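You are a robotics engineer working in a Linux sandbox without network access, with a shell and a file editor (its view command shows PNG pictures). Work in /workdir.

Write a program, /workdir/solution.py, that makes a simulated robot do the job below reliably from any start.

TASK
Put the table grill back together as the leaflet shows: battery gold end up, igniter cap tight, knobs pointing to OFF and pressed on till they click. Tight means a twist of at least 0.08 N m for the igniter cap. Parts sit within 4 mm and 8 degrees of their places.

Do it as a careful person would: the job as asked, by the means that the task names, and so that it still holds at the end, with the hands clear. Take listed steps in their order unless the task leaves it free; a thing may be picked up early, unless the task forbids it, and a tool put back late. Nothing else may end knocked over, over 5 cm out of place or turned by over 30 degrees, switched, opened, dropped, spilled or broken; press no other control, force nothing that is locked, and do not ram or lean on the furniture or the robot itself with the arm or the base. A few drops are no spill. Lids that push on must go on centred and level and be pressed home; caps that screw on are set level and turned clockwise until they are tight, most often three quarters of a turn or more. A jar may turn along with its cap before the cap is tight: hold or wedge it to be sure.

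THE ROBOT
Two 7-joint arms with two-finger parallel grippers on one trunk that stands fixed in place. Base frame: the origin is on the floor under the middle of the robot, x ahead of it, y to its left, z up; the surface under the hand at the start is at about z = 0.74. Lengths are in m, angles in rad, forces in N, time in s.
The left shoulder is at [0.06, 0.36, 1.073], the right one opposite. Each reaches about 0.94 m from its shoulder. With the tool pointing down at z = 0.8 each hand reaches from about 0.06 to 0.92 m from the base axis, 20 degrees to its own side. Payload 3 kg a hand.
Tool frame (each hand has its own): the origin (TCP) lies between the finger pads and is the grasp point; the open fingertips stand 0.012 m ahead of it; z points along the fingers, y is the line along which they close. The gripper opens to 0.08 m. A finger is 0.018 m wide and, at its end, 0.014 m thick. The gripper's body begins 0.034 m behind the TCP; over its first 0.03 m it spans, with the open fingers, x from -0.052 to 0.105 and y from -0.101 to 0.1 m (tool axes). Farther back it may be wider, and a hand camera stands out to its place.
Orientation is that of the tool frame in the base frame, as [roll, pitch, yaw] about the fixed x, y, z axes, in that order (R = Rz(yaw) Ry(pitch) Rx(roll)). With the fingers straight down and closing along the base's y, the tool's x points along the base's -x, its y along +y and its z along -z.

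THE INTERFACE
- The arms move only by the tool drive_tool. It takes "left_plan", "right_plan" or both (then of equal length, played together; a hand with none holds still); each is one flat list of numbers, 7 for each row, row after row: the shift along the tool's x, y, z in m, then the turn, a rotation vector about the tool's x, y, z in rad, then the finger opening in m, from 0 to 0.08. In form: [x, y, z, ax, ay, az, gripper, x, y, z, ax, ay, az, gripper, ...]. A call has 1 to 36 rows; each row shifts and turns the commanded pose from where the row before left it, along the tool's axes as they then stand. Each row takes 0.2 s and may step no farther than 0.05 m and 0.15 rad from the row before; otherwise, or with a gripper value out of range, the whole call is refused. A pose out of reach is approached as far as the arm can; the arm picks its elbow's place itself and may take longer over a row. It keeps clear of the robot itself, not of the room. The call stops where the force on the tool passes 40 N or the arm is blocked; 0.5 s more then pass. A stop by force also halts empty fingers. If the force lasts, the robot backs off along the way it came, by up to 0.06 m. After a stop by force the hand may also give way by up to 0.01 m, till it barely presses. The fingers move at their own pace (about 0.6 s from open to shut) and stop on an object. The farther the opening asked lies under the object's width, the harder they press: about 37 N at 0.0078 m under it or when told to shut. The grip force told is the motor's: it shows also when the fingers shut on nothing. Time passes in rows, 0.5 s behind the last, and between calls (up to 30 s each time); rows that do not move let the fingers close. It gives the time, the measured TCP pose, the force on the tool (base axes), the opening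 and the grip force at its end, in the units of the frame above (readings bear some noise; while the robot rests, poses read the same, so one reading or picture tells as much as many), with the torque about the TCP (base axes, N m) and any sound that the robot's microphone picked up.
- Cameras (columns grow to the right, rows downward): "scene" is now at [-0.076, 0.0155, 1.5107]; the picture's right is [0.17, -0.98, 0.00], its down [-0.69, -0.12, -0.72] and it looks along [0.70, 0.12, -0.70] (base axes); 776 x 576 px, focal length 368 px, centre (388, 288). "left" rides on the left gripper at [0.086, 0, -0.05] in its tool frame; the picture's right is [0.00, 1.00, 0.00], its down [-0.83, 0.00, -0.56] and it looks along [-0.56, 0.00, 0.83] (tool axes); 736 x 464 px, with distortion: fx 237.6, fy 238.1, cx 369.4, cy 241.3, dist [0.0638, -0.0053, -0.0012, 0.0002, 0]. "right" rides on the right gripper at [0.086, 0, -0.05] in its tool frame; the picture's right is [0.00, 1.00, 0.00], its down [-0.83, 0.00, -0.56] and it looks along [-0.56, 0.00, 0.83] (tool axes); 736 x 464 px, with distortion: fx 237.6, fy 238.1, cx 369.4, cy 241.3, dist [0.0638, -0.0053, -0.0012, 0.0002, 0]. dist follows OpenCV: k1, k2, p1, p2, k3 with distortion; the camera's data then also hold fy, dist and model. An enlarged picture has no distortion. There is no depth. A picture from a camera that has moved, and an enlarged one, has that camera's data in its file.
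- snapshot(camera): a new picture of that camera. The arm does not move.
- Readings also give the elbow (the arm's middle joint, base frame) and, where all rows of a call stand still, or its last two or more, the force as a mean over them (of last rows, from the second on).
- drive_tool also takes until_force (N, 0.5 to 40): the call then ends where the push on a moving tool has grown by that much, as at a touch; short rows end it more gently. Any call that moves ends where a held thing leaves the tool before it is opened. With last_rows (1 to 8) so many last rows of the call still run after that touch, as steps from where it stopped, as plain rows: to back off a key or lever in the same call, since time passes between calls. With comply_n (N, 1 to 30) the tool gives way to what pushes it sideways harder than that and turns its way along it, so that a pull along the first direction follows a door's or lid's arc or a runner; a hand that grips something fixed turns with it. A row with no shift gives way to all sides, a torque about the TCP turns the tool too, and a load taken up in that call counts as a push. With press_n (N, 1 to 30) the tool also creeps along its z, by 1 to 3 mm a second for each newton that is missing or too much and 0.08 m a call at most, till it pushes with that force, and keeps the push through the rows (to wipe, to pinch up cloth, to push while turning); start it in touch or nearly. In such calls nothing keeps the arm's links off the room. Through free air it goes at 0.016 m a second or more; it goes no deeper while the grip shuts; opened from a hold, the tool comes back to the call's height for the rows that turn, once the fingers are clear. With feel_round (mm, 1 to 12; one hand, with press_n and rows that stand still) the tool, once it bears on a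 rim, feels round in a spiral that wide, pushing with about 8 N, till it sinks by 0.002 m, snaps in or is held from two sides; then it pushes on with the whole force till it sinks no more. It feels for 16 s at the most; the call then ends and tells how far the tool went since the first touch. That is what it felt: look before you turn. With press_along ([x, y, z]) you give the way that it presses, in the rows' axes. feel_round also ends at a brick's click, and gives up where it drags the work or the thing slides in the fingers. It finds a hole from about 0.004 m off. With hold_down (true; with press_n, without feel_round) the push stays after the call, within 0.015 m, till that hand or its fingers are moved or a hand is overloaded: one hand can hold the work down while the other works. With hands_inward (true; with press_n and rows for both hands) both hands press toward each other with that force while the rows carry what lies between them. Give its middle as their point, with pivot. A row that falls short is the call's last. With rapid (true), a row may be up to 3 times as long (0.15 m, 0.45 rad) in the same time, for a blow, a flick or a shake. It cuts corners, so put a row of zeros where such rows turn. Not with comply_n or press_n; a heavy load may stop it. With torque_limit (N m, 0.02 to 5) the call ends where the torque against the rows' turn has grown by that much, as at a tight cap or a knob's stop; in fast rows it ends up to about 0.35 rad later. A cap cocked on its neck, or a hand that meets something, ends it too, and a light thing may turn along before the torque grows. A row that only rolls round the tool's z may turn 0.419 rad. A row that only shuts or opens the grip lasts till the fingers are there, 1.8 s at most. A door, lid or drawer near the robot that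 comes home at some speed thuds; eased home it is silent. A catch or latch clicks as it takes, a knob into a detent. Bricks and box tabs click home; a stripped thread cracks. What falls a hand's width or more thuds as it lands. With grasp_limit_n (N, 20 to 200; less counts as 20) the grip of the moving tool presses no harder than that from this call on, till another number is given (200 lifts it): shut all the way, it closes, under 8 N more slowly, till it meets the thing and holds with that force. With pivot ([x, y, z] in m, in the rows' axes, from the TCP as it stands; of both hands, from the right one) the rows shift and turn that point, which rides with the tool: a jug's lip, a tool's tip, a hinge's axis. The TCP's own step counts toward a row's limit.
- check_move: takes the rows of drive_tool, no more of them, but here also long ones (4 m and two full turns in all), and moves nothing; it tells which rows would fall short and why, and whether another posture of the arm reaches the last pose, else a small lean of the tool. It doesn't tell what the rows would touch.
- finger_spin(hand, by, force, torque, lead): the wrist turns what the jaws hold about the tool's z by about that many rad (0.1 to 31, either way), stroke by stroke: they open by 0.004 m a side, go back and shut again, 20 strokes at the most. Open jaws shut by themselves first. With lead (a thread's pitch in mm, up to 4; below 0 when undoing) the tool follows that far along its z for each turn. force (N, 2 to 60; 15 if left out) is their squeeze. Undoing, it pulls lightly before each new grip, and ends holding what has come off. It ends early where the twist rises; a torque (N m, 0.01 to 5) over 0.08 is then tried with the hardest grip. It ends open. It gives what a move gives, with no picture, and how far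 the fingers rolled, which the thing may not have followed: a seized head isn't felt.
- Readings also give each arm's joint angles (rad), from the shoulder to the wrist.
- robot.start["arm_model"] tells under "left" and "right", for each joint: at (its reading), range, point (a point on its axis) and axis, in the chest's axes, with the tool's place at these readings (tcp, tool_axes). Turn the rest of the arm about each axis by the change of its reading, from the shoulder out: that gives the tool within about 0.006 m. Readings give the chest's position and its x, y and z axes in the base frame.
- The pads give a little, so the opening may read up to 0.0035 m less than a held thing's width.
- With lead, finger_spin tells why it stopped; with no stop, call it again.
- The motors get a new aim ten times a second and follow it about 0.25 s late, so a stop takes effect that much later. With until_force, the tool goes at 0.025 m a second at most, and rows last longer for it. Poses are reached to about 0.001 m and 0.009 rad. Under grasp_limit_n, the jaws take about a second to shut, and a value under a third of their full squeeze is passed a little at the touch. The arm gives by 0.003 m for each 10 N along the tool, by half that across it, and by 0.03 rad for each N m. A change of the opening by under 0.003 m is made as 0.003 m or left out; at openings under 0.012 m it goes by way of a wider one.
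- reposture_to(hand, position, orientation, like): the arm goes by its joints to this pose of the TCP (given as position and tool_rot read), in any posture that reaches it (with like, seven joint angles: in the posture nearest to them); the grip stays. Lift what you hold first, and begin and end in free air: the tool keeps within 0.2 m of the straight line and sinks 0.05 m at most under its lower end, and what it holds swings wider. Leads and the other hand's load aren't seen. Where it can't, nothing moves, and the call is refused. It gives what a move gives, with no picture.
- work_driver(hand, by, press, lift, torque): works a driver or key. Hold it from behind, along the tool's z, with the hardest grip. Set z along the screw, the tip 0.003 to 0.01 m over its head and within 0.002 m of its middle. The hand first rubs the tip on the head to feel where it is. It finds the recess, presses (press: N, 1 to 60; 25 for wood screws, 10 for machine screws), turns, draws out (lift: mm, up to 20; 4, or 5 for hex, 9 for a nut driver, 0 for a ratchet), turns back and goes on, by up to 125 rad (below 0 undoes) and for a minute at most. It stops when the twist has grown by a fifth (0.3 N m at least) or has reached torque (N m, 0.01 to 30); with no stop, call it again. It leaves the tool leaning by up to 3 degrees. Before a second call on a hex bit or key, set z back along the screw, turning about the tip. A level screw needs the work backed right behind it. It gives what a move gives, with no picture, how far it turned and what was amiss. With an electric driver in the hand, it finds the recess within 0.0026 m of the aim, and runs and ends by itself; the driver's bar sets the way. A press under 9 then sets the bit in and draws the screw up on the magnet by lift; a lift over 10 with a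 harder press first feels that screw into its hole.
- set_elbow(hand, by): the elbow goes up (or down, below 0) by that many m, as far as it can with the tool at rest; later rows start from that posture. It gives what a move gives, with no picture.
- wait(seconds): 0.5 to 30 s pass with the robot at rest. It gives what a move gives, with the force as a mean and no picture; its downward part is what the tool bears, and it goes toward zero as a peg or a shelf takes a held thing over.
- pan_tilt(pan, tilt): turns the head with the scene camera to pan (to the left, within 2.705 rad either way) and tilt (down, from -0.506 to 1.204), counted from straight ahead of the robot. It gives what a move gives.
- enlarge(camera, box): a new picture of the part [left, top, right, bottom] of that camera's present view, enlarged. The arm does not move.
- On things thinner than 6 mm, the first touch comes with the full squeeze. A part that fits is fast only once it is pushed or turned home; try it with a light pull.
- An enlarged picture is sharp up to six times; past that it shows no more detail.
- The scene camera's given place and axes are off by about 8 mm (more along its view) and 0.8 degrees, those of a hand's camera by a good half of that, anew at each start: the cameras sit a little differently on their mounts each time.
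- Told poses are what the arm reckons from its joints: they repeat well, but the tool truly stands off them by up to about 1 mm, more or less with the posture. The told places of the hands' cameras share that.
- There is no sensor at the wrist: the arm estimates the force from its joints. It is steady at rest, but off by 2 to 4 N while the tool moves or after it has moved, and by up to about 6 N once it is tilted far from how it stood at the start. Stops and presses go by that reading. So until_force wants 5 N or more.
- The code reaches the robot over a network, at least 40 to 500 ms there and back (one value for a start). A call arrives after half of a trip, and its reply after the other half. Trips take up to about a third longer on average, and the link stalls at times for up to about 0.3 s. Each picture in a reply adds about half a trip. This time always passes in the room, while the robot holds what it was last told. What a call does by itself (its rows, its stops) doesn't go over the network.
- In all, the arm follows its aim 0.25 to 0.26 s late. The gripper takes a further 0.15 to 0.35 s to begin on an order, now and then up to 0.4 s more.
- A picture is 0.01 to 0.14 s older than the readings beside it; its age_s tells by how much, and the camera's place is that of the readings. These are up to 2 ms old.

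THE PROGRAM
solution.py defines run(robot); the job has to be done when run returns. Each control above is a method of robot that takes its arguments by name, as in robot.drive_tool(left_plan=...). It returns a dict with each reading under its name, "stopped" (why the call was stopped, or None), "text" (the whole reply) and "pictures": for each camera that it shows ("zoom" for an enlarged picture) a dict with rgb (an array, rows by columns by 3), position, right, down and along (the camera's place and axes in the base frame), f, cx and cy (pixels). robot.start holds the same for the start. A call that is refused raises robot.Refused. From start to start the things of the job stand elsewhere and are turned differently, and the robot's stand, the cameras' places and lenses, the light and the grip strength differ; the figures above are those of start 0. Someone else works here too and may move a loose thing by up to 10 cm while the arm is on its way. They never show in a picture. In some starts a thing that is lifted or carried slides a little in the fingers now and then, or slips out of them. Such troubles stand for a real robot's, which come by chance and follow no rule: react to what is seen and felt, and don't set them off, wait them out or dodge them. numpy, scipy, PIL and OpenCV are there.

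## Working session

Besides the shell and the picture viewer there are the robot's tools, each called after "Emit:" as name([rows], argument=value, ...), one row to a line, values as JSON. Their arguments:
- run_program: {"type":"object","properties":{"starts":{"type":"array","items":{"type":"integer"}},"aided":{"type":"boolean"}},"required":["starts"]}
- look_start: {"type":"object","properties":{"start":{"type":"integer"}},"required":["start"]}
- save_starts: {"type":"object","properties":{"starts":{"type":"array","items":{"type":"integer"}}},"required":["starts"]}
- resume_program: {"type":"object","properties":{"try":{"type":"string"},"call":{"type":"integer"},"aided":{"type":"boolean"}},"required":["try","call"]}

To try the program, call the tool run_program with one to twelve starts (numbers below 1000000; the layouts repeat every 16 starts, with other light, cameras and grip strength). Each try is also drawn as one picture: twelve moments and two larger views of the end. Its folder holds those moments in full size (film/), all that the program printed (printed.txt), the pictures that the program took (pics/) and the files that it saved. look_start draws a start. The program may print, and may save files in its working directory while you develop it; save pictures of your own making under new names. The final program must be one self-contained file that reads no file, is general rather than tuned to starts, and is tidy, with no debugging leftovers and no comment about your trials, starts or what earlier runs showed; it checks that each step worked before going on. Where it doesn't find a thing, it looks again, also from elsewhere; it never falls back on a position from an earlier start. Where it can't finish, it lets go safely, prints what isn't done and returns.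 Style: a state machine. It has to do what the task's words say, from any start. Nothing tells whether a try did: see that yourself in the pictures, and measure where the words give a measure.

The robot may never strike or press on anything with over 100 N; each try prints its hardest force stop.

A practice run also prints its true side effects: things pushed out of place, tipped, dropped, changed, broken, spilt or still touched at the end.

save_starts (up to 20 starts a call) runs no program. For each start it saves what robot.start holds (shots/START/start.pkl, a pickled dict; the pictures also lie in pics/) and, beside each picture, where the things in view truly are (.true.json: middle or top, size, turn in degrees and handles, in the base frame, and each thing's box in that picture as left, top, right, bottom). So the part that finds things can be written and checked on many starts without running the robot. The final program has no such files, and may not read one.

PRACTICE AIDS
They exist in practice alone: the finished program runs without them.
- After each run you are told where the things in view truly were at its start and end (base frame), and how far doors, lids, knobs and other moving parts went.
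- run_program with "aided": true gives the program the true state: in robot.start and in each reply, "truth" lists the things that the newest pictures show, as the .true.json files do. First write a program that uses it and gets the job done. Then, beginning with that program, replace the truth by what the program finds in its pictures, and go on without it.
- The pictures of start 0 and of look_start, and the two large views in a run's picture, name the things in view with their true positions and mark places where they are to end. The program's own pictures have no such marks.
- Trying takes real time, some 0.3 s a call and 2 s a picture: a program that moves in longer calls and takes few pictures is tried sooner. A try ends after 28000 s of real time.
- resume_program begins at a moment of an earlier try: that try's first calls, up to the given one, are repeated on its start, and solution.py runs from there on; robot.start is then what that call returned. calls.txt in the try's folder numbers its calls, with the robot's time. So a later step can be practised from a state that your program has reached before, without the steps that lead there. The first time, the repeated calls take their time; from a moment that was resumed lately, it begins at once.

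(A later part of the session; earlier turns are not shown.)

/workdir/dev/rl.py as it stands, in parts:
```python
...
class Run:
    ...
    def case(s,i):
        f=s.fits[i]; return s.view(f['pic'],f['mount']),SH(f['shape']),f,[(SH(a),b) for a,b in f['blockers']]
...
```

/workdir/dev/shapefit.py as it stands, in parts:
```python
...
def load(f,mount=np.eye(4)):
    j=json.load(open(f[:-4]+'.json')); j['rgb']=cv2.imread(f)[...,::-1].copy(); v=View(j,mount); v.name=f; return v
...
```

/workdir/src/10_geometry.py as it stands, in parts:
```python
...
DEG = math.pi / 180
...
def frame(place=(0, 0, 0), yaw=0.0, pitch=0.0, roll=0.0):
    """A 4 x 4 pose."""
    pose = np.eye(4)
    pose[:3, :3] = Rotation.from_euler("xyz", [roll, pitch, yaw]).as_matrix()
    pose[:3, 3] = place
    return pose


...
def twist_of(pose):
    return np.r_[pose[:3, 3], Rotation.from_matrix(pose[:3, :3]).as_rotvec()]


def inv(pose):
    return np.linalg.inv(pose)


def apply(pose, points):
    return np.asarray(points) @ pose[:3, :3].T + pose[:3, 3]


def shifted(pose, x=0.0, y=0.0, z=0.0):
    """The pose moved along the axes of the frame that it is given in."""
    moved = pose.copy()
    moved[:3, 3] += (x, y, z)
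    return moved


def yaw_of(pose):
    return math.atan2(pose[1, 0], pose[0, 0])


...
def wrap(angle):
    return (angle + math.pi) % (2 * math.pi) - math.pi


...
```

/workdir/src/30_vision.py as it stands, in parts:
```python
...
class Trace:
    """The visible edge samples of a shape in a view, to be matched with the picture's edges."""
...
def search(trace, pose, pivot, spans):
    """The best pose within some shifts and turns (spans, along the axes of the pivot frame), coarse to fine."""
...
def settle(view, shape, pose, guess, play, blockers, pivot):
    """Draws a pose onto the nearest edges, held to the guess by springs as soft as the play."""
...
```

```bash
cd /workdir && cat dev/hooks.py dev/build.py dev/lg.py dev/rl.py dev/sf.py dev/ed.py dev/lib.py; ls runs/013_start3 runs/013_start3/pics | head -30; df -h /workdir | tail -1
```

```text
# ---- DEV hooks
import pickle, time, os, traceback, copy
np.set_printoptions(precision=1, suppress=True, linewidth=220)
_L = open("log.txt", "w"); _FITS = []; _TRUTH = {}; _STATES = []; _N = dict(pic=0, call=0)
def note(*a): print(*a, file=_L, flush=True)
_SH = {id(k.shape): k.name for k in (GRILL, LEAFLET, HOLDER, CUP, BURNER, TRAY, BRIQUETTE, GRATE, BATTERY, CAP, KNOB)}
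_K = {k.name: k for k in (GRILL, LEAFLET, HOLDER, CUP, BURNER, TRAY, BRIQUETTE, GRATE, BATTERY, CAP, KNOB)}
def _sn(shape): return _SH.get(id(shape)) or round(2e3 * abs(shape.solids[1].corners[:, 1]).min())
_fit = fit
def fit(view, shape, pose, spans, slack=np.zeros(6), blockers=(), pivot=None):
    p, s = _fit(view, shape, pose, spans, slack, blockers, pivot)
    if traceback.extract_stack(limit=2)[0].name != "refined":
        pv = frame(apply(pose, shape.middle)) if pivot is None else pivot
        t = twist_of(inv(pv) @ p @ inv(pose) @ pv)
        note(f"   fit{len(_FITS)} pic{view.number} {_sn(shape)} s={s:.2f} mm", t[:3] * 1e3, "deg", t[3:] / DEG)
        _FITS.append(dict(pic=view.number, mount=inv(view.told) @ view.pose, shape=_sn(shape), guess=pose, spans=spans, slack=slack, pivot=pivot, blockers=[(_sn(a), b) for a, b in blockers], pose=p, support=s))
    return p, s
_look = Camera.look
def _look2(self, *a, **k):
    v = _look(self, *a, **k); _N["pic"] += 1; v.number = _N["pic"]; return v
Camera.look = _look2
_call = Link.call
def _call2(self, control, **k):
    r = _call(self, control, **k); _N["call"] += 1
    if control == "enlarge" and "truth" in r: _TRUTH[_N["pic"] + 1] = r["truth"]
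    if control not in ("enlarge",):
        h = k.get("hand") or ("left" if "left_plan" in k else "right")
        extra = [l for l in r["text"].split("\n") if not l.startswith(("left_", "right_", "time", "chest", "head", "truth"))]
        extra = [l for l in extra if l.strip()]
        opts = {a: b for a, b in k.items() if not a.endswith("plan") and a != "press_along"}
        if control != "wait": note(f"  c{_N['call']} t{r['time']:.0f} {h[0]} {len(k.get(h + '_plan', [])) // 7 or control} {opts or ''} z={(r[h + '_position'][2] - .74) * 1e3:.1f} w={r[h + '_gripper_width'] * 1e3:.1f} F", np.array(r[h + "_force"]), f"Tz={r[h + '_torque'][2]:.2f}", r["stopped"] or "", " | ".join(extra)[:400])
        elif "heard" in r["text"]: note("  wait", extra)
    return r
Link.call = _call2
_move = Hand.move
def _move2(self, *poses, **k):
    ok = _move(self, *poses, **k); e = (self.pose - poses[-1])[:3, 3] * 1e3; a = Rotation.from_matrix(self.pose[:3, :3] @ poses[-1][:3, :3].T).as_rotvec() * 1e3
    note("     err", e, a.round()); return ok
Hand.move = _move2
def _show(m):
    def d(st):
        T = st.pose @ m.grip.pose; h, r, l = Rotation.from_matrix(T[:3, :3] @ FINGERS_DOWN).as_euler("ZXY", degrees=True); return f"({T[0,3]:.3f},{T[1,3]:.3f} h{h:.0f} c{st.cost:.1f})"
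    h, r, l = Rotation.from_matrix(m.grip.pose[:3, :3] @ FINGERS_DOWN).as_euler("ZXY", degrees=True)
    return f"{m.thing.kind.name} {m.hand[0]} w{m.grip.width*1e3:.0f} l{-l:.0f} r{r:.0f} x{m.grip.pose[0,3]*1e3:.0f} {d(m.pick)}->{d(m.place)} up{m.place.rise*1e3:.0f} {'' if m.seat else 'RELAY'}"
def _snap(job):
    b = job.bench
    return dict(call=_N["call"], pic=_N["pic"], things=[(t.kind.name, t.pose) for t in b.things], seats=[b.things.index(s.thing) if s.thing else None for s in b.seats], outline=b.outline,
                mounts={c.name: c.mount for c in [job.scene] + [h.camera for h in job.hands.values()]}, openings={n: h.opening for n, h in job.hands.items()})
def _wrap(name):
    f = getattr(Assembly, name)
    @functools.wraps(f)
    def g(self):
        t0 = time.process_time(); note(f"{name.upper()} after call {_N['call']}")
        if name == "choose": _STATES.append(_snap(self))
        try: return f(self)
        except Trouble as t: note("  TROUBLE", t); raise
        finally:
            if name == "choose" and self.move: note("  MOVE", _show(self.move), f"cpu {time.process_time() - t0:.0f}")
            if name in ("survey", "search"): note("  missing", [k.name for k in self.bench.missing()], [l for l in LOG if l[2] + l[3] > 0.9], f"cpu {time.process_time() - t0:.0f}"); LOG.clear()
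    setattr(Assembly, name, g)
for _n, _f in list(vars(Assembly).items()):
    if callable(_f) and _f.__code__.co_argcount == 1 and _n not in ("run", "holds", "park") and not _n.startswith("_"): _wrap(_n)
RESUME = None
PATIENCE = AFTER = None
def run(robot):
    if RESUME:
        st = dict(robot.wait(seconds=0.5)); st["pictures"] = {c: robot.snapshot(camera=c)["pictures"][c] for c in ("scene", "left", "right")}; robot.start = st
    job = Assembly(robot)
    if PATIENCE: job.patience = PATIENCE
    if RESUME:
        s = pickle.loads(RESUME); b = job.bench; b.things = [Thing(_K[n], p) for n, p in s["things"]]; b.grill = b.things[0]; b.outline = s["outline"]; job.uncalibrated = []; _N["call"] = s["call"]
        for seat, i in zip(b.seats, s["seats"]): seat.thing = None if i is None else b.things[i]
        job.scene.mount = s["mounts"]["scene"]
        for n, h in job.hands.items(): h.camera.mount, h.opening = s["mounts"][n], s["openings"][n]
        job.find_grill = job.choose
    try:
        job.run()
        g = job.bench.grill.pose
        job.scene.look(corners_of(job.bench.grill), 0.02); job.scene.look(apply(g, [[-0.086, 0.09, 0.07], [-0.086, -0.09, 0.07], [-0.2, 0, 0]]), 0.01)
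        if AFTER: AFTER(job)
    except Exception: traceback.print_exc(file=_L); _L.flush(); raise
    finally:
        _STATES.append(_snap(job)); pickle.dump(dict(truth=_TRUTH, fits=_FITS, states=_STATES), open("dev.pkl", "wb"))
"""build.py [final] | [resume RUN CALL] [-p N] [-x extra.py]"""
import sys,glob,pickle,re
a=sys.argv[1:]
s=''.join(open(f).read() for f in sorted(glob.glob('/workdir/src/*.py')))
if 'final' in a:
    s=''.join(l for l in s.splitlines(True) if not l.rstrip().endswith('#DEV'))
    s=re.sub(r'\n{4,}','\n\n\n',s); s=re.sub(r'\n+(# -{20})',r'\n\n\n\1',s).rstrip()+'\n'
else:
    s+=open('/workdir/dev/hooks.py').read()
    if 'resume' in a:
        i=a.index('resume'); st=[x for x in pickle.load(open(glob.glob(f'/workdir/runs/{a[i+1]}*/dev.pkl')[0],'rb'))['states'] if x['call']==int(a[i+2])][0]
        s+=f'RESUME = {pickle.dumps(st)!r}\n'
    if '-p' in a: s+=f'PATIENCE = {a[a.index("-p")+1]}\n'
    if '-x' in a: s+=open(a[a.index('-x')+1]).read()
compile(s,'solution.py','exec'); open('/workdir/solution.py','w').write(s); print(len(s.splitlines()),'lines')
"""lg.py RUN [from_call to_call]: short digest, or the full log between two calls"""
import sys,re,glob
for d in sorted(glob.glob(f'/workdir/runs/{sys.argv[1]}')):
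    L=[re.sub(r' *(\| )?\w+ joints allow a turn about the tool.s z of: \[.*?\]','',l.rstrip()).replace("{'until_force': 8}",'uf').replace('. ','.0 ') for l in open(d+'/log.txt')]
    L=[re.sub(r' +',' ',l).replace('[ ','[').replace('-0.0','0').replace('0.0','0') for l in L]
    if len(sys.argv)>2:
        a,b=map(int,sys.argv[2:4]); c=0; o=''
        for l in L:
            m=re.match(r' c(\d+) ',l) or re.search(r'after call (\d+)',l)
            if m: c=int(m[1])
            if a<=c<=b: o+=(l if l.startswith(' err') else '\n'+l[:330])
        print(o)
    else:
        print('==',d); o=''; st=''; n=0
        for l in L:
            m=re.match(r'([A-Z_]+) after call (\d+)',l)
            if m: st=m[1]; c=m[2]; n=0
            elif l.startswith(' MOVE'): o+=f'\n{c} '+re.sub(r'\(.*\)','',l[6:]).replace('briquette','briq')
            elif l.startswith(' fit') and not st.startswith('CALIB'):
                n+=1; m=re.search(r's=(\S+) mm \[(.*?)\] deg \[(.*?)\]',l); v=[float(x) for x in (m[2]+' '+m[3]).split()]
                if st=='APPROACH' and n>1: continue
                o+=f' |{st[:2]} {m[1][1:] if m[1][0]=="0" else m[1]}'+''.join(f' {k}{x:g}' for k,x in zip('xyzRPY',v) if abs(x)>=(3 if st=='APPROACH' else 1))
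            elif l.startswith(' TROUBLE') or ('heard' in l and 'snap' not in l) or ('stopped' in l and 'twist' not in l) or 'Error' in l: o+='\n   !'+l[:200]
        print(o)
exec(open('/workdir/dev/lib.py').read())
KINDS={k.name:k for k in(GRILL,LEAFLET,HOLDER,CUP,BURNER,TRAY,BRIQUETTE,GRATE,BATTERY,CAP,KNOB)}
def SH(n): return KINDS[n].shape if n in KINDS else hand_shape(n)
class Run:
    def __init__(s,name):
        s.d=glob.glob(f'/workdir/runs/{name}')[0]; s.name=s.d.split('/')[-1]; x=pickle.load(open(s.d+'/dev.pkl','rb')); s.fits=x['fits']; s.states=x['states']; s.pics=sorted(glob.glob(s.d+'/pics/*zoom.png'),key=lambda f:int(f.split('/')[-1].split('_')[0]))
    def view(s,n,mount=np.eye(4)): return load(s.pics[n-1],mount)
    def case(s,i):
        f=s.fits[i]; return s.view(f['pic'],f['mount']),SH(f['shape']),f,[(SH(a),b) for a,b in f['blockers']]
    def refit(s,i,**k):
        v,sh,f,bl=s.case(i); f={**f,**k}; return fit(v,sh,f['guess'],f['spans'],f['slack'],bl,f['pivot'])
    def draw(s,i,pose=None,crop=True):
        v,sh,f,bl=s.case(i); return overlay(v,sh,f['pose'] if pose is None else pose,bl,crop=crop,gain=1.2)
"""sf.py RUN:fit,fit,pPIC ... : draws fits (p = plain picture)"""
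exec(open('/workdir/dev/rl.py').read())
ims=[];names=[]
for a in sys.argv[1:]:
    r,l=a.split(':'); R=Run(r)
    for i in l.split(','):
        im=R.view(int(i[1:])).rgb[...,::-1] if i[0]=='p' else R.draw(int(i),crop=False)
        ims.append(im[::-1,::-1] if im.shape[1]==736 else im); names.append(r+':'+i)
sheet(ims,'/workdir/pics/t.png',3 if len(ims)>4 else 2,*((520,330) if len(ims)>4 else (736,464)),rot=False,names=names)
def sub(f,a,b,n=1):
    s=open(f).read(); assert a in s,(f,a); open(f,'w').write(s.replace(a,b,n))
def cut(f,a,b,new):
    """replace from the start of a up to (not including) b"""
    s=open(f).read(); i=s.index(a); j=s.index(b,i+1) if b else len(s); open(f,'w').write(s[:i]+new+s[j:])
import os; os.environ['OMP_NUM_THREADS']='1'
exec(open('/workdir/dev/shapefit.py').read())
for f in sorted(glob.glob('/workdir/src/*.py')): exec(compile(open(f).read(),f,'exec'))
import time
NAMES={'table grill':GRILL,'grease cup':CUP,'burner tube':BURNER,'briquette tray':TRAY,'cooking grate':GRATE,'ceramic briquette':BRIQUETTE}
def truths(T): return [Thing(NAMES[t['name']],frame(t['centre'][:2]+[.74],(t['yaw']+90)*DEG)) for t in T if t['name'] in NAMES]
runs/013_start3:
calls.txt
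dev.pkl
film
film.png
log.txt
pics
printed.txt
solution.py

runs/013_start3/pics:
000_left.json
000_left.png
000_right.json
000_right.png
000_scene.json
000_scene.png
004_zoom.json
004_zoom.png
008_zoom.json
008_zoom.png
010_zoom.json
010_zoom.png
014_zoom.json
014_zoom.png
018_zoom.json
018_zoom.png
024_zoom.json
024_zoom.png
026_zoom.json
/dev/vda        252G  2.6G   79G   4% /
```

```bash
cd /workdir && python3 dev/lg.py 013_start3 0 75 | cut -c1-260
```

```text
FIND_GRILL after call 0
 c1 t3 l 12 z=410.5 w=80.1 F [-0.7 -1.4 -0.1] Tz=0.43 err [0.1 0.4 0.5] [0 0 -2.]
 c2 t6 r 13 z=409.9 w=80.1 F [1.1 1.2 0.7] Tz=0.25 err [0 0 -0.1] [-4.0 -2.0 0.]
CALIBRATE_HAND after call 3
 c4 t16 l 17 z=179.9 w=19.9 F [0.6 0.3 -0.8] Tz=0.19 err [0 0.1 -0.1] [-1.0 -1.0 2.]
 fit0 pic2 20 s=0.97 mm [-1.0 4.3 -2.6] deg [-0.2 0 -0.1]
 fit1 pic3 grill s=0.83 mm [-13.1 -14.1 -0.4] deg [-0.1 0.1 0.5]
 c9 t21 l 13 z=180.9 w=19.9 F [0.8 0.4 0.5] Tz=0.32 err [0.3 0.8 0.9] [3.0 -2.0 1.]
 fit2 pic4 grill s=0.87 mm [0 0.4 -0.1] deg [0.1 -0.1 0 ]
 c12 t26 l 15 z=178.9 w=19.9 F [-0.3 0.3 0.4] Tz=0.24 err [0.1 0.1 -1.1] [1.0 0 1.]
 fit3 pic5 grill s=0.81 mm [0.5 0.4 0.4] deg [0 0 -0.]
CALIBRATE_HAND after call 14
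 c15 t32 l 17 z=410.6 w=19.9 F [0.9 -0.4 0.4] Tz=0.17 err [0.8 1.3 0.6] [-2.0 5.0 -2.]
 c16 t38 r 22 z=181.3 w=20.1 F [1.1 -0.5 0.5] Tz=0.33 err [-0.4 0.6 1.6] [6.0 2.0 2.]
 fit4 pic6 20 s=0.91 mm [-2.2 -6.6 -4.8] deg [-0.1 -0.1 0.3]
 fit5 pic7 grill s=0.80 mm [0.7 2.5 1.1] deg [0.2 -0.2 -0.5]
 c21 t43 r 13 z=180.2 w=20.1 F [0.5 0.8 0 ] Tz=0.17 err [0.2 0.4 0.5] [-2.0 1.0 -5.]
 fit6 pic8 grill s=0.77 mm [-0.9 0.3 0.4] deg [0.2 -0.2 0.1]
 c24 t48 r 15 z=179.9 w=20.1 F [0 0.7 0.2] Tz=0.18 err [0.1 0.3 0.2] [3.0 5.0 -1.]
 fit7 pic9 grill s=0.60 mm [0.8 -0.5 0.7] deg [-0.1 0.8 0 ]
 TROUBLE the right camera does not show the grill
RECOVER after call 26
FIND_GRILL after call 27
 c28 t56 r 22 z=411.9 w=20.1 F [0.6 0.5 -0.2] Tz=0.27 err [1.4 -0.1 1.9] [-1.0 -3.0 6.]
CALIBRATE_HAND after call 29
 c30 t66 r 22 z=177.7 w=20.1 F [0.9 1.0 0 ] Tz=0.12 err [1.1 -0.7 -2.3] [-6.0 -4.0 1.]
 fit8 pic11 20 s=0.89 mm [0.1 0.4 0.1] deg [0.3 0.1 -0.3]
 fit9 pic12 grill s=0.81 mm [-12.2 -9.9 1.9] deg [0.3 -0.2 0.4]
 c35 t72 r 13 z=180.6 w=20.1 F [1.3 0.4 -1.0 ] Tz=0.27 err [0.6 -0.1 0.6] [0 5.0 -2.]
 fit10 pic13 grill s=0.76 mm [-0.9 0.1 0.2] deg [0.2 -0.3 0.1]
 c38 t77 r 15 z=180 w=20.1 F [1.2 0.6 0.9] Tz=0.21 err [-0.8 0.3 0 ] [4.0 -5.0 -1.]
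 fit11 pic14 grill s=0.64 mm [2.2 0.4 3.8] deg [0.1 -0.1 0.1]
 TROUBLE the right camera does not show the grill
RECOVER after call 40
FIND_GRILL after call 41
 c42 t85 r 22 z=411.3 w=20.1 F [0.8 1.0 -0.3] Tz=04 err [0.5 -0.3 1.3] [-2.0 2.0 4.]
CALIBRATE_HAND after call 43
 c44 t92 r 22 z=181.4 w=20.1 F [1.2 -0.1 0.3] Tz=0.20 err [2.1 0.4 1.4] [3.0 1.0 2.]
 fit12 pic16 20 s=0.90 mm [0.2 -0.2 0.3] deg [0.4 0 -0.2]
 fit13 pic17 grill s=0.78 mm [-11.1 -15.8 -5.6] deg [-0.2 0.1 0.2]
 c49 t99 r 13 z=179.6 w=20.1 F [-0.5 0.2 1.0 ] Tz=0.23 err [0 0 -0.4] [1.0 -2.0 -2.]
 fit14 pic18 grill s=0.78 mm [-1.4 0.3 0.2] deg [0 0.1 0.2]
 c52 t104 r 15 z=179.7 w=20.1 F [0.5 1.2 -0.4] Tz=0.27 err [-0.7 -0.3 -0.3] [-4.0 3.0 -6.]
 fit15 pic19 grill s=0.78 mm [0.2 -0.7 0.2] deg [-0.1 0.1 0 ]
CALIBRATE_HAND after call 54
CALIBRATE_SCENE after call 54
 c55 t111 r 22 z=409.1 w=20.1 F [0.7 0.9 0.5] Tz=0.22 err [2.1 -0.9 -0.9] [1.0 -5.0 7.]
 fit16 pic20 grill s=0.88 mm [3.0 12.9 13.2] deg [0.7 -0.5 -0.1]
SURVEY after call 56
 fit17 pic21 grill s=0.87 mm [0 -0.1 0 ] deg [0 0 -0.]
 missing [] [('grill', 0.83, 0.47, 0.51, [0.719, 0.165]), ('grill', 0.77, 0.37, 0.58, [1.037, 035]), ('grill', 0.83, 0.47, 0.49, [0.719, 0.165]), ('grill', 0.77, 0.38, 0.67, [0.964, 023])] cpu 10
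CHOOSE after call 62
 MOVE grease cup r w36 l20 r0 x-22 (0.867,-0.217 h-1 c0.2)->(0.557,0.280 h-0 c0) up0 RELAY cpu 1
APPROACH after call 62
 c63 t127 r 20 z=86.1 w=47.9 F [1.1 0 0.2] Tz=0.13 err [-0.2 -2.0 -1.6] [0 3.0 -3.]
 fit18 pic27 grease cup s=0.77 mm [8.7 2.7 0.4] deg [0 0 0.5]
GRASP after call 65
 c66 t131 r 12 uf z=43.0 w=47.9 F [1.1 0.6 -0.7] Tz=0.17 err [0.8 0.5 -0.1] [0 3.0 -3.]
 c67 t134 r 10 uf z=23.5 w=47.9 F [-0.3 0.2 0.8] Tz=0.13 err [0.2 -0.2 0.4] [1.0 -2.0 4.]
 c68 t136 r 1 {'grasp_limit_n': 20} z=23.5 w=35.5 F [-0.4 0.2 0.6] Tz=0.14
 c69 t137 r 4 z=62.7 w=29.6 F [-0.1 1.2 -0.3] Tz=0.16 stopped in row 4 (right hand): the held thing left the tool; the commanded pose is now the measured one | stopped in row 4 (right hand): the held thing left the tool; the commanded pose is now the measured 
 TROUBLE the grease cup has not come along
RECOVER after call 69
SURVEY after call 70
 c71 t143 r 20 z=409.4 w=0 F [0.6 0.6 0.3] Tz=06 err [-1.0 0.7 -0.6] [-2.0 0 2.]
 fit19 pic28 grill s=0.86 mm [0 0.1 0 ] deg [0 0 -0.]
 missing [] [] cpu 9
```

View /workdir/runs/013_start6/film.png

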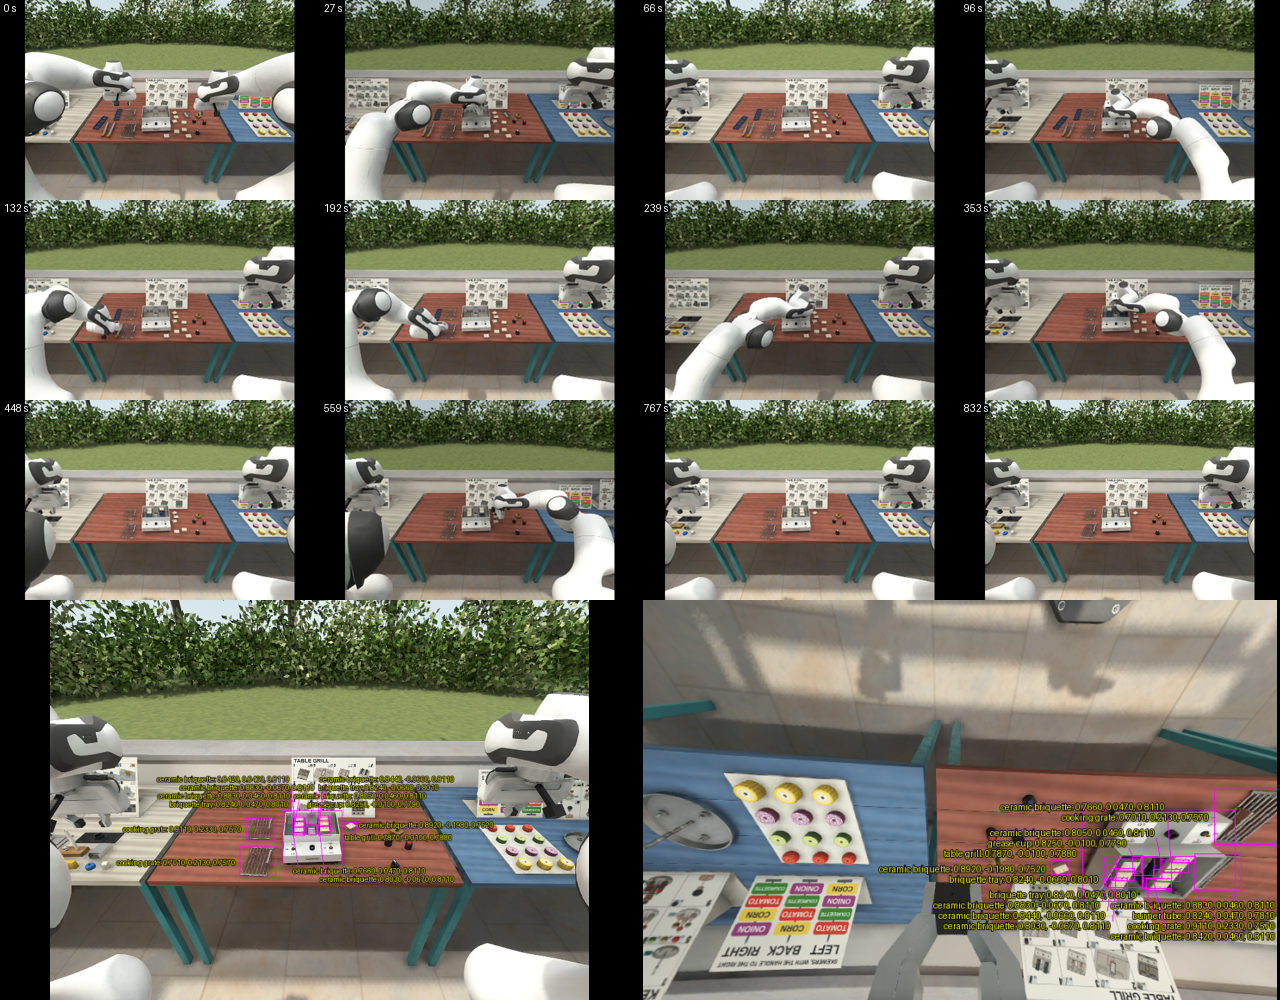

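```bash
cd /workdir && python3 dev/lg.py 013_start3 | cut -c1-230; python3 dev/lg.py 013_start6 | cut -c1-230; python3 dev/sf.py 013_start3:4,5,7,11
```

```text
== /workdir/runs/013_start3

   ! TROUBLE the right camera does not show the grill
   ! TROUBLE the right camera does not show the grill |SU .87
62 grease cup r w36 l20 r0 x-22  up0 RELAY cpu 1 |AP .77 x8.7
   ! c69 t137 r 4 z=62.7 w=29.6 F [-0.1 1.2 -0.3] Tz=0.16 stopped in row 4 (right hand): the held thing left the tool; the commanded pose is now the measured one | stopped in row 4 (right hand): the held 
   ! TROUBLE the grease cup has not come along |SU .86
77 grease cup r w36 l20 r0 x-22  up0 RELAY cpu 0 |AP .77 x7.2 y4.2 |CA 1.00 P2.1 |CH .97 x1.2 z2.4
93 grease cup l w36 l-0 r0 x-10  up0 cpu 1 |AP .62 x-3.6 y-5.3 |CA .90 x-8.6 z6.4 P-1.4 |AI .43 x1.5
   ! TROUBLE the grill is no longer where it was |CA .95 x2.6 P4.2 |CH .98
116 grease cup l w36 l-0 r0 x-10  up0 cpu 0 |AP .97 |CA .96 |AI .46 x3.9 y4.1
   ! TROUBLE the grill is no longer where it was |CA .98 x-1.5 z6.5 P8.6 |CH 1.00 x-1.2
138 grease cup l w36 l-0 r0 x-10  up0 RELAY cpu 0
== /workdir/runs/013_start6
 |SU .89
34 grease cup r w36 l-20 r0 x-8  up8 cpu 1 |AP .93 |CA .88 z1.1 |AI .94 |CH .99
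52 burner l w18 l10 r0 x-29  up17 cpu 2 |AP .90
   ! TROUBLE the burner is not between the fingers |SU .88
68 burner l w18 l10 r0 x-29  up17 cpu 2 |AP .90 |CA .95 |AI .84 |CH .82 x-1.6
86 burner l w18 l20 r-8 x-30  up17 cpu 1 |AP .95 |CA .96 |AI .85 |CH .90
104 tray l w50 l20 r0 x-32  up2 cpu 1 |AP .93 |CA .82 |AI .80 |CH .85
122 tray l w50 l15 r0 x-46  up5 cpu 0 |AP .90 |CA .80 |AI .79 x1.3 |CH .93
140 briq l w41 l-30 r0 x10  up1 cpu 2 |AP .81 |CA .90 |AI .82 x1.2 |AI .92 |CH .87
158 briq r w41 l-25 r0 x10  up2 cpu 1 |AP .79 |CA .94 |AI .67 x-1.5 |AI .95 |CH .88 y-1
177 briq r w41 l-0 r0 x0  up0 RELAY cpu 2 |AP .89 |CA .95 |CH .82
193 briq l w41 l20 r0 x-10  up2 cpu 2 |AP .88 |CA .91 |AI .72 |AI .92 y-1.3 |CH .97
212 briq r w41 l-20 r0 x10  up2 cpu 1 |AP .85 |CA .94 |AI .89 |AI .90 |CH .96
231 briq l w41 l30 r0 x-10  up1 cpu 1 |AP .86 |CA .83 x1 |AI .87 |AI .72 y1 |CH .95
250 briq r w0 l-12 r6 x-1  up0 RELAY cpu 2 |AP .89
   ! c257 t545 r 12 {'press_n': 8} z=38.6 w=0 F [0 1.2 3.7] Tz=-0.17 stopped in row 3 (right hand): the force on the tool passed its limit at 40 N (the readings are from after the stop); the commanded pos |SL .89 Y1.3
260 briq r w33 l5 r0 x-0  up0 RELAY cpu 1 |AP .95
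263 briq r w33 l10 r0 x-0  up0 RELAY cpu 1 |AP .95 |CA .90 |CH .87
279 briq l w41 l5 r0 x8  up2 cpu 1 |AP .76 |CA .90 |AI .83 |AI .99 |CH .92
298 briq r w33 l25 r0 x-0  up0 RELAY cpu 1 |AP .90 |CA .91 |CH .94
315 briq r w41 l10 r0 x-9  up2 cpu 1 |AP .94 |CA .87 z-1 |AI .84 |AI .97 |CH .96 P-1
333 briq r w0 l7 r-23 x-6  up0 RELAY cpu 1 |AP .85 |SL 7
   ! TROUBLE the briquette has not followed the fingertips |SU .87
350 briq r w0 l5 r-17 x-5  up0 RELAY cpu 1 |AP .85 |SL .10 x-4.7 y-12.7 Y-12.9
   ! TROUBLE the briquette has not followed the fingertips |SU .86
367 briq r w0 l5 r-17 x-5  up0 RELAY cpu 1 |AP .85 |SL 9
   ! TROUBLE the briquette has not followed the fingertips |SU .86
384 briq r w0 l9 r-16 x-4  up0 RELAY cpu 1 |AP .85 |SL 4
   ! TROUBLE the briquette has not followed the fingertips
```

View /workdir/pics/t.png

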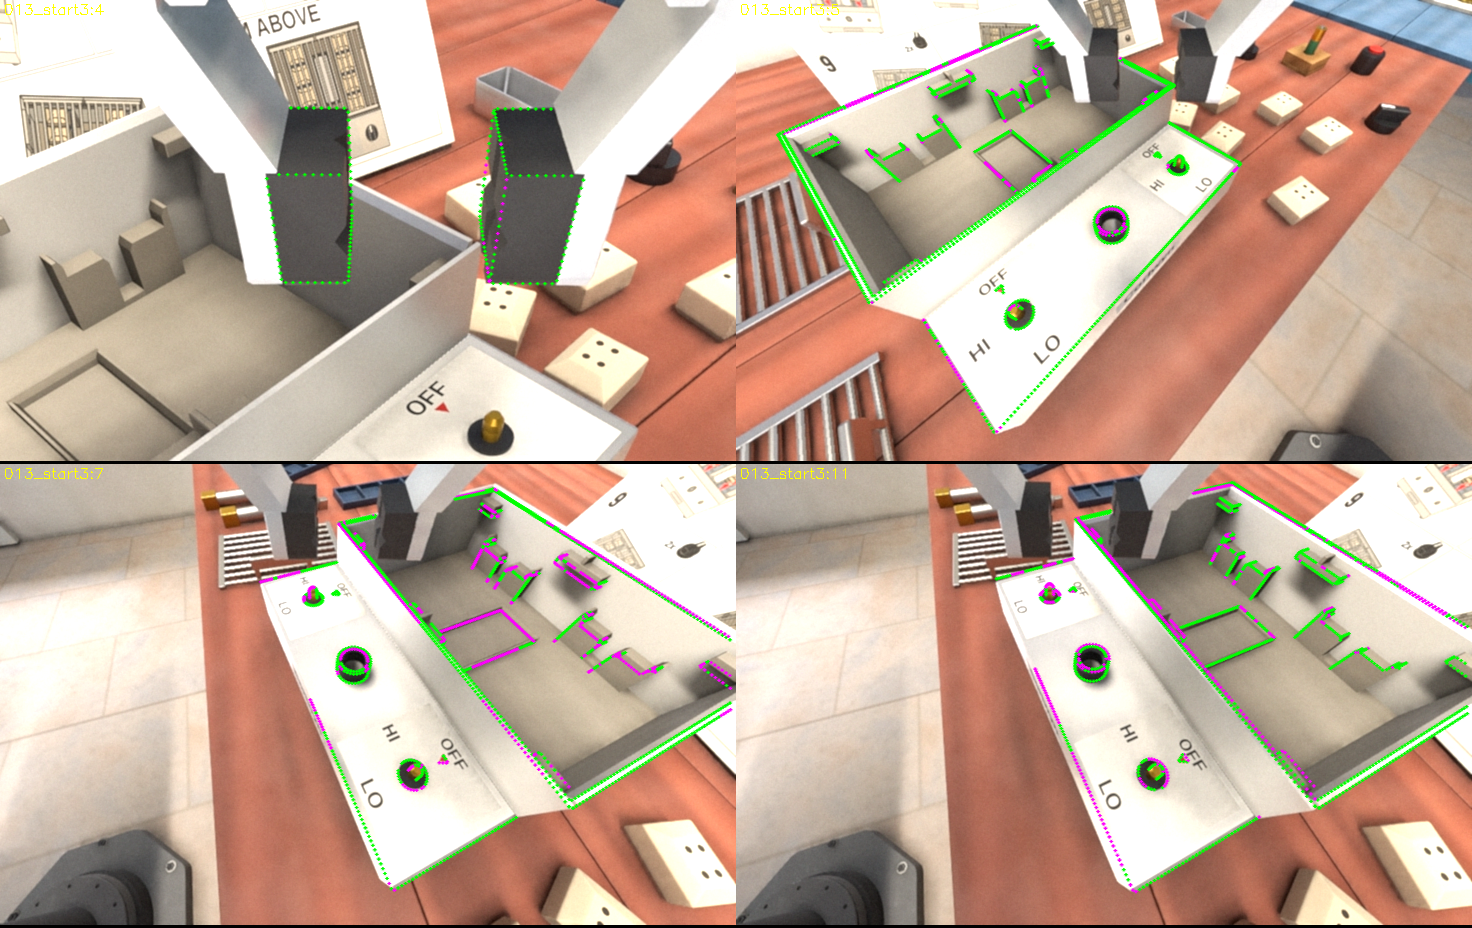

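```bash
cd /workdir && cat > dev/t_truth.py <<'E'
exec(open('/workdir/dev/rl.py').read())
np.set_printoptions(precision=1,suppress=True,linewidth=200)
for d in sorted(glob.glob(f'/workdir/runs/{sys.argv[1]}')):
    x=pickle.load(open(d+'/dev.pkl','rb')); T=x['truth']
    g=[t for t in T[min(T)] if t['name']=='table grill'][0]
    s=x['states'][0]; p=s['things'][0][1]
    print(d[-8:], 'grill err',(p[:3,3]-(g['centre'][:2]+[.74]))*1e3, round(wrap(yaw_of(p)-(g['yaw']+90)*DEG)/DEG,1), *[f"{k[0]} {twist_of(m)[:3]*1e3}{twist_of(m)[3:]/DEG}" for k,m in s['mounts'].items()])
print([ (t) for t in T[max(T)]][:2], sorted({t['name'] for k in T for t in T[k]}))
E
python3 dev/t_truth.py '013*'; python3 dev/lg.py 013_start3 93 104 | cut -c1-200
```

```text
3_start0 grill err [-0.5 -0.6  0.2] -0.3 s [ -2.6  -3.2 -15.6][ 0.7 -0.   0.3] l [-1.4 -5.3  5.9][0.2 0.3 0.6] r [ 5.2  1.8 -1.8][0.3 0.4 0.5]
3_start1 grill err [-1.  -0.5  0.1] 0.3 s [ -2.7 -13.5   8.9][-0.1 -0.7 -0.2] l [ 0.5 -4.1 -6.4][ 0.  -0.  -0.2] r [-0.4 -3.8 -4. ][0.5 0.2 0.2]
_start10 grill err [-0.9 -0.8  0.1] 0.1 s [ 5.8 -5.4  4.7][0.1 0.5 0.2] l [-2.1 -2.7 -6.2][-0.   0.7 -0.2] r [-3.4 -6.   3.9][ 0.5  0.  -0. ]
_start11 grill err [-0.3 -0.4 -0.1] -0.5 s [-3.4 -4.3  4.3][-1.1  0.3 -0.6] l [-2.8 -2.8 -1.1][ 0.1  0.4 -0.1] r [-3.7 -1.1 -5.8][-0.3  0.3  0.3]
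_start12 grill err [-0.2 -0.7 -0.3] 0.1 s [-5.2 -4.6  7.3][ 0.   0.3 -0. ] l [-5.4 -3.2 -8.2][ 0.1  0.2 -0.4] r [ 1.  -0.4  3.1][0.3 0.3 0.1]
_start13 grill err [-0.7  0.8 -0.6] 0.4 s [ 8.2 -6.4 -3.3][-0.1 -0.6 -0.5] l [-0.9 -3.4  7. ][ 0.1  0.6 -0.2] r [ 2. -3.  5.][-0.3  0.2 -0.4]
3_start2 grill err [ 0.7 -1.   0.2] 0.3 s [0.3 6.6 2.7][ 0.1  0.2 -0.2] l [-1.4  0.3 -6.6][-0.3 -0.3 -0.3] r [ 0.4 -0.2  2.9][ 0.2  0.2 -0.1]
3_start3 grill err [ 0.8 -2.6 -5. ] 0.2 s [6.8 2.4 4.6][-0.6  0.2 -0.6] l [-4.1 -2.4  1.7][-0.1 -0.2 -0.1] r [ 5.2 -3.8  2.5][ 0.1  0.5 -0.5]
3_start5 grill err [-0.   0.  -0.4] 0.0 s [ 5.7 -1.7  8.3][-0.3 -0.3 -0.4] l [-8.7 -4.1 -2.7][ 0.1  0.4 -0. ] r [-4.8 -1.   5. ][ 0.1  0.4 -0.2]
3_start6 grill err [-0.   0.5  0.1] -0.2 s [-6.2 -8.5  0.5][-0.5 -0.1 -0.1] l [-2.5  1.9  1.8][-0.2 -0.2 -0.6] r [ 5.5 -5.4 -7.4][ 0.6 -0.3  0.1]
3_start8 grill err [-0.7 -0.   0.2] 0.2 s [-6.6  2.5 10.1][ 0.8 -0.3 -0.5] l [-2.1 -2.3 -5.6][ 0.  -0.1 -0. ] r [-2.3  1.   2.7][ 0.2  0.3 -0.3]
3_start9 grill err [-0.3  0.6 -0.2] 0.5 s [-2.9 -3.   0.5][-0.1  0.2 -0.5] l [-3.6 -6.5 -2.4][-0.  -0.4 -0.4] r [ 4.3 -4.4 -2. ][-0.2  0.   0.3]
[{'name': 'table grill', 'centre': [0.705, 0.201, 0.788], 'size': [0.232, 0.244, 0.097], 'yaw': -87.0, 'tilt': 0, 'foot_top_z': [0.74, 0.837]}, {'name': 'grease cup', 'centre': [0.743, 0.204, 0.779], 'size': [0.036, 0.09, 0.022], 'yaw': -87.0, 'tilt': 0, 'foot_top_z': [0.768, 0.79]}] ['briquette tray', 'burner tube', 'ceramic briquette', 'cooking grate', 'grease cup', 'table grill']

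CHOOSE after call 93
 MOVE grease cup l w36 l-0 r0 x-10 (0.570,0.280 h0 c0.1)->(0.772,0.152 h8 c0.5) up0 cpu 1
APPROACH after call 93
 c94 t189 r 26 z=410.8 w=41.5 F [-0.1 0.7 -0.6] Tz=0.25 err [0 0.2 0.8] [-2.0 0 4.]
 c95 t192 l 15 z=87.6 w=47.9 F [0.2 0.5 0.5] Tz=0.21 err [-0.2 0.4 -0.2] [-2.0 -4.0 -2.]
 fit23 pic37 grease cup s=0.62 mm [-3.6 -5.3 -0.1] deg [0 0 -0.2]
 fit24 pic37 grate s=0.85 mm [1.6 4.0 -0.3] deg [0 0 0.3]
GRASP after call 97
 c98 t197 l 11 uf z=42.1 w=47.9 F [1.2 1.1 0.9] Tz=0.25 err [0.2 -0.5 -0.6] [-2.0 -4.0 2.]
 c99 t199 l 10 uf z=23.7 w=47.9 F [0.5 0 0.3] Tz=0.35 err [-0.1 -0.7 1.0 ] [3.0 3.0 2.]
 c100 t201 l 1 {'grasp_limit_n': 20} z=23.6 w=35.5 F [0.6 0 0.4] Tz=0.35
 c101 t202 l 5 z=64.0 w=35.5 F [-0.5 0.8 -0.9] Tz=-0.10 err [0.6 0.4 0.4] [0 0 0.]
CARRY after call 101
 c102 t205 l 12 z=71.8 w=35.5 F [-0.5 0.7 0.7] Tz=0.32 err [-0.2 0.3 -0.6] [4.0 1.0 -1.]
 fit25 pic38 grease cup s=0.90 mm [-8.6 -0.3 6.4] deg [0.5 -1.4 -0.6]
AIM after call 104
 fit26 pic39 grill s=0.43 mm [1.5 0.3 0.2] deg [0 0 0.4]
 TROUBLE the grill is no longer where it was
```

```bash
cd /workdir && cat > dev/t3.py <<'E'
exec(open('/workdir/dev/rl.py').read())
np.set_printoptions(precision=1,suppress=True,linewidth=200)
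R=Run('013_start3')
g0=R.fits[5]['guess']  # from left hand
m=R.fits[5]['mount']
for i in (1,2,3,5,6,7,9,10,11,13,14,15):
    v,sh,f,bl=R.case(i)
    if i>=5: v.pose=v.told@m
    f0=v.f; o=''
    for k in (0.97,0.98,0.99,1,1.01,1.02,1.03):
        v.f=f0*k
        best=max((settle(v,sh,p,p,np.array([.01]*3+[.05]*3),bl,frame(apply(p,sh.middle))) for dz in (0,-.004) for p in [search(Trace(v,sh,g0,bl,300),shifted(g0,z=dz),frame(apply(g0,sh.middle)),np.array([.012,.012,.004,0,0,.03]))]),key=lambda r:r[1])
        best=settle(v,sh,best[0],best[0],np.array([.01]*3+[.05]*3),bl,frame(apply(best[0],sh.middle)))
        o+=f' {best[1]:.2f}/{(best[0]-g0)[2,3]*1e3:.1f}'
        if k==1: t=twist_of(inv(g0)@best[0])
    print(i,round(f0,1),o,t[:3]*1e3,t[3:]/DEG)
E
python3 dev/t3.py; cat runs/013_start3/pics/000_right.json; echo; cat runs/013_start3/pics/000_left.json; echo; cat runs/013_start3/pics/026_zoom.json
```

```text
1 277.3  0.81/4.0 0.83/2.6 0.85/1.2 0.83/-0.2 0.82/-1.5 0.81/-2.9 0.74/-5.0 [-0.7 -0.5 -0.2] [-0.1  0.1 -0. ]
2 305.0  0.81/2.9 0.85/2.0 0.87/1.0 0.86/-0.1 0.85/-1.1 0.84/-2.1 0.79/-3.0 [-0.1  0.1 -0.1] [ 0.1 -0.1 -0.2]
3 292.1  0.73/4.8 0.79/2.8 0.82/1.6 0.80/0.3 0.82/-1.0 0.69/-2.5 0.80/-4.4 [0.4 0.3 0.3] [-0.  -0.   0.1]
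5 270.9  0.65/1.9 0.79/3.9 0.79/2.5 0.80/1.1 0.81/-0.4 0.78/-1.8 0.75/-3.4 [1.3 2.5 1.1] [ 0.2 -0.2 -0.5]
6 368.6  0.56/1.6 0.57/-0.2 0.78/2.4 0.77/1.2 0.76/-0.0 0.74/-1.3 0.69/-2.5 [-0.2  3.9  1.2] [ 0.5 -0.2 -0.3]
7 276.0  0.66/4.7 0.57/2.0 0.62/4.6 0.74/2.7 0.72/1.6 0.71/0.6 0.71/-2.7 [1.3 2.7 2.7] [ 0.4 -0.4 -0.3]
9 269.0  0.62/1.4 0.79/5.0 0.79/3.6 0.81/2.2 0.81/0.9 0.79/-0.6 0.75/-2.0 [1.4 3.6 2.2] [ 0.2 -0.3 -0.4]
10 370.6  0.68/3.9 0.56/1.0 0.77/3.2 0.75/2.0 0.75/0.8 0.72/-0.4 0.67/-1.6 [-0.4  4.7  2. ] [ 0.6 -0.3 -0.2]
11 277.3  0.65/5.9 0.64/4.6 0.73/5.0 0.76/3.9 0.74/2.9 0.74/1.9 0.71/-1.5 [1.1 3.4 3.9] [ 0.5 -0.5 -0.3]
13 270.9  0.74/-1.3 0.78/-2.7 0.79/-4.1 0.78/-5.6 0.78/-7.1 0.77/-8.6 0.73/-10.2 [ 0.8 -2.7 -5.6] [-0.2  0.1 -0.8]
14 380.8  0.74/-1.5 0.77/-2.6 0.78/-3.8 0.78/-5.0 0.77/-6.2 0.75/-7.5 0.69/-8.7 [-0.1 -2.1 -5. ] [-0.1 -0.  -0.6]
15 280.0  0.71/-1.1 0.73/-2.4 0.73/-3.6 0.77/-4.7 0.76/-5.7 0.76/-6.8 0.71/-7.7 [ 0.8 -3.3 -4.7] [-0.  -0.1 -0.7]
{"position": [0.5458, -0.2668, 1.0996], "right": [0.0016, 1.0, 0.0001], "down": [0.8237, -0.0014, 0.567], "along": [0.567, -0.0008, -0.8237], "f": 237.6, "cx": 369.4, "cy": 241.3, "fy": 238.1, "dist": [0.0638, -0.0053, -0.0012, 0.0002, 0], "model": "radial", "age_s": 0.045}
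{"position": [0.3951, 0.2257, 1.1691], "right": [0.0019, 1.0, -0.0003], "down": [0.827, -0.0014, 0.5622], "along": [0.5622, -0.0014, -0.827], "f": 237.6, "cx": 369.4, "cy": 241.3, "fy": 238.1, "dist": [0.0638, -0.0053, -0.0012, 0.0002, 0], "model": "radial", "age_s": 0.025}
{"position": [0.5783, 0.1798, 0.9727], "right": [0.6429, 0.766, 0.0034], "down": [0.6344, -0.5348, 0.5582], "along": [0.4294, -0.3567, -0.8297], "f": 270.9, "cx": 340.1, "cy": 259.3, "age_s": 0.027}
```

```bash
cd /workdir && for d in runs/013* runs/009*; do echo $d $(grep -E "fit(5|6|7) " $d/log.txt | sed -e 's/.*s=//' -e 's/deg.*//' | tr -s ' ' | tr '\n' ' '); done; head -60 runs/013_start3/calls.txt | cut -c1-150 | tail -22; cat runs/013_start3/printed.txt | head -20; for n in 020 034 048; do cat runs/013_start3/pics/${n}_zoom.json; echo; done
```

```text
runs/013_start0 0.87 mm [-0.1 0. -0.3] 0.91 mm [ 0.1 -0.6 0.1] 0.79 mm [ 0.8 -1. 0.3]
runs/013_start1 0.91 mm [-0.7 0.9 0.1] 0.87 mm [-0.3 -0.8 -0.1] 0.87 mm [ 0.8 -0.7 0.5]
runs/013_start10 0.92 mm [-1. -0.8 0.3] 0.90 mm [-0.5 -0.8 -0.5] 0.82 mm [ 0.3 -1.1 0.5]
runs/013_start11 0.87 mm [-1.1 0.9 -0.4] 0.88 mm [-0.4 -0.4 -0.6] 0.88 mm [-0.2 -1. 0.1]
runs/013_start12 0.82 mm [ 0.5 -0.5 -0.5] 0.85 mm [-0.3 -0.3 0.2] 0.85 mm [-0.1 -0.2 0.1]
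runs/013_start13 0.84 mm [ 0.3 -0.8 -0.8] 0.91 mm [0.4 0.5 0.3] 0.84 mm [-0.8 0.9 0.4]
runs/013_start2 0.90 mm [-0.1 -1.5 0.5] 0.87 mm [0. 0.1 0.3] 0.82 mm [0.2 0. 0.6]
runs/013_start3 0.80 mm [0.7 2.5 1.1] 0.77 mm [-0.9 0.3 0.4] 0.60 mm [ 0.8 -0.5 0.7]
runs/013_start5 0.86 mm [ 0.2 -0.4 -0.3] 0.85 mm [-0.1 0.1 -0.3] 0.77 mm [-0.2 0.2 0.5]
runs/013_start6 0.86 mm [ 1.7 -1.9 0.5] 0.88 mm [0.4 0.1 0.3] 0.80 mm [-0.2 0.4 0.3]
runs/013_start8 0.85 mm [-1. 0.2 -0.3] 0.88 mm [-0.2 -1. -0.6] 0.87 mm [ 0.8 -2. 0.5]
runs/013_start9 0.86 mm [-0.3 0.7 -0. ] 0.88 mm [-0.5 -0.6 -0.5] 0.77 mm [ 0.3 -1.3 0.2]
runs/009_start0
runs/009_start4 0.84 mm [-0.4 1.5 -0.1] 0.84 mm [ 0.1 -1. 0.2] 0.78 mm [ 0.6 -1.1 0.5]
runs/009_start7 0.88 mm [ 0.1 0. -0.6] 0.91 mm [ 0.4 -0.2 -0.1] 0.86 mm [-0.3 -0.3 0.3]
39 77.9 s wait
40 78.0 s enlarge
41 79.8 s wait
42 85.0 s drive_tool
43 85.0 s enlarge
44 92.4 s drive_tool
45 93.5 s wait
46 93.5 s enlarge
47 94.7 s wait
48 94.8 s enlarge
49 99.1 s drive_tool
50 100.2 s wait
51 100.2 s enlarge
52 104.1 s drive_tool
53 105.2 s wait
54 105.2 s enlarge
55 110.6 s drive_tool
56 110.6 s enlarge
57 110.9 s enlarge
58 111.3 s enlarge
59 112.2 s enlarge
60 116.5 s enlarge
calibrate_hand: the right camera does not show the grill
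calibrate_hand: the right camera does not show the grill
grasp: the grease cup has not come along
aim: the grill is no longer where it was
aim: the grill is no longer where it was
Not fitted: grease cup, burner, burner, tray, tray, briquette, briquette, briquette, briquette, briquette, briquette, briquette, briquette, grate, grate, battery, igniter cap, knob, knob.

{"position": [0.6228, 0.0433, 0.9707], "right": [-0.963, 0.2696, 0.0052], "down": [0.2256, 0.7948, 0.5635], "along": [0.1477, 0.5438, -0.8261], "f": 276.0, "cx": 405.0, "cy": 264.1, "age_s": 0.042}
{"position": [0.5481, 0.1076, 0.9391], "right": [-0.1956, 0.9807, 0.0015], "down": [0.577, 0.1139, 0.8088], "along": [0.7929, 0.159, -0.5881], "f": 370.6, "cx": 364.6, "cy": 294.9, "age_s": 0.03}cat: runs/013_start3/pics/020_zoom.json: No such file or directory
```

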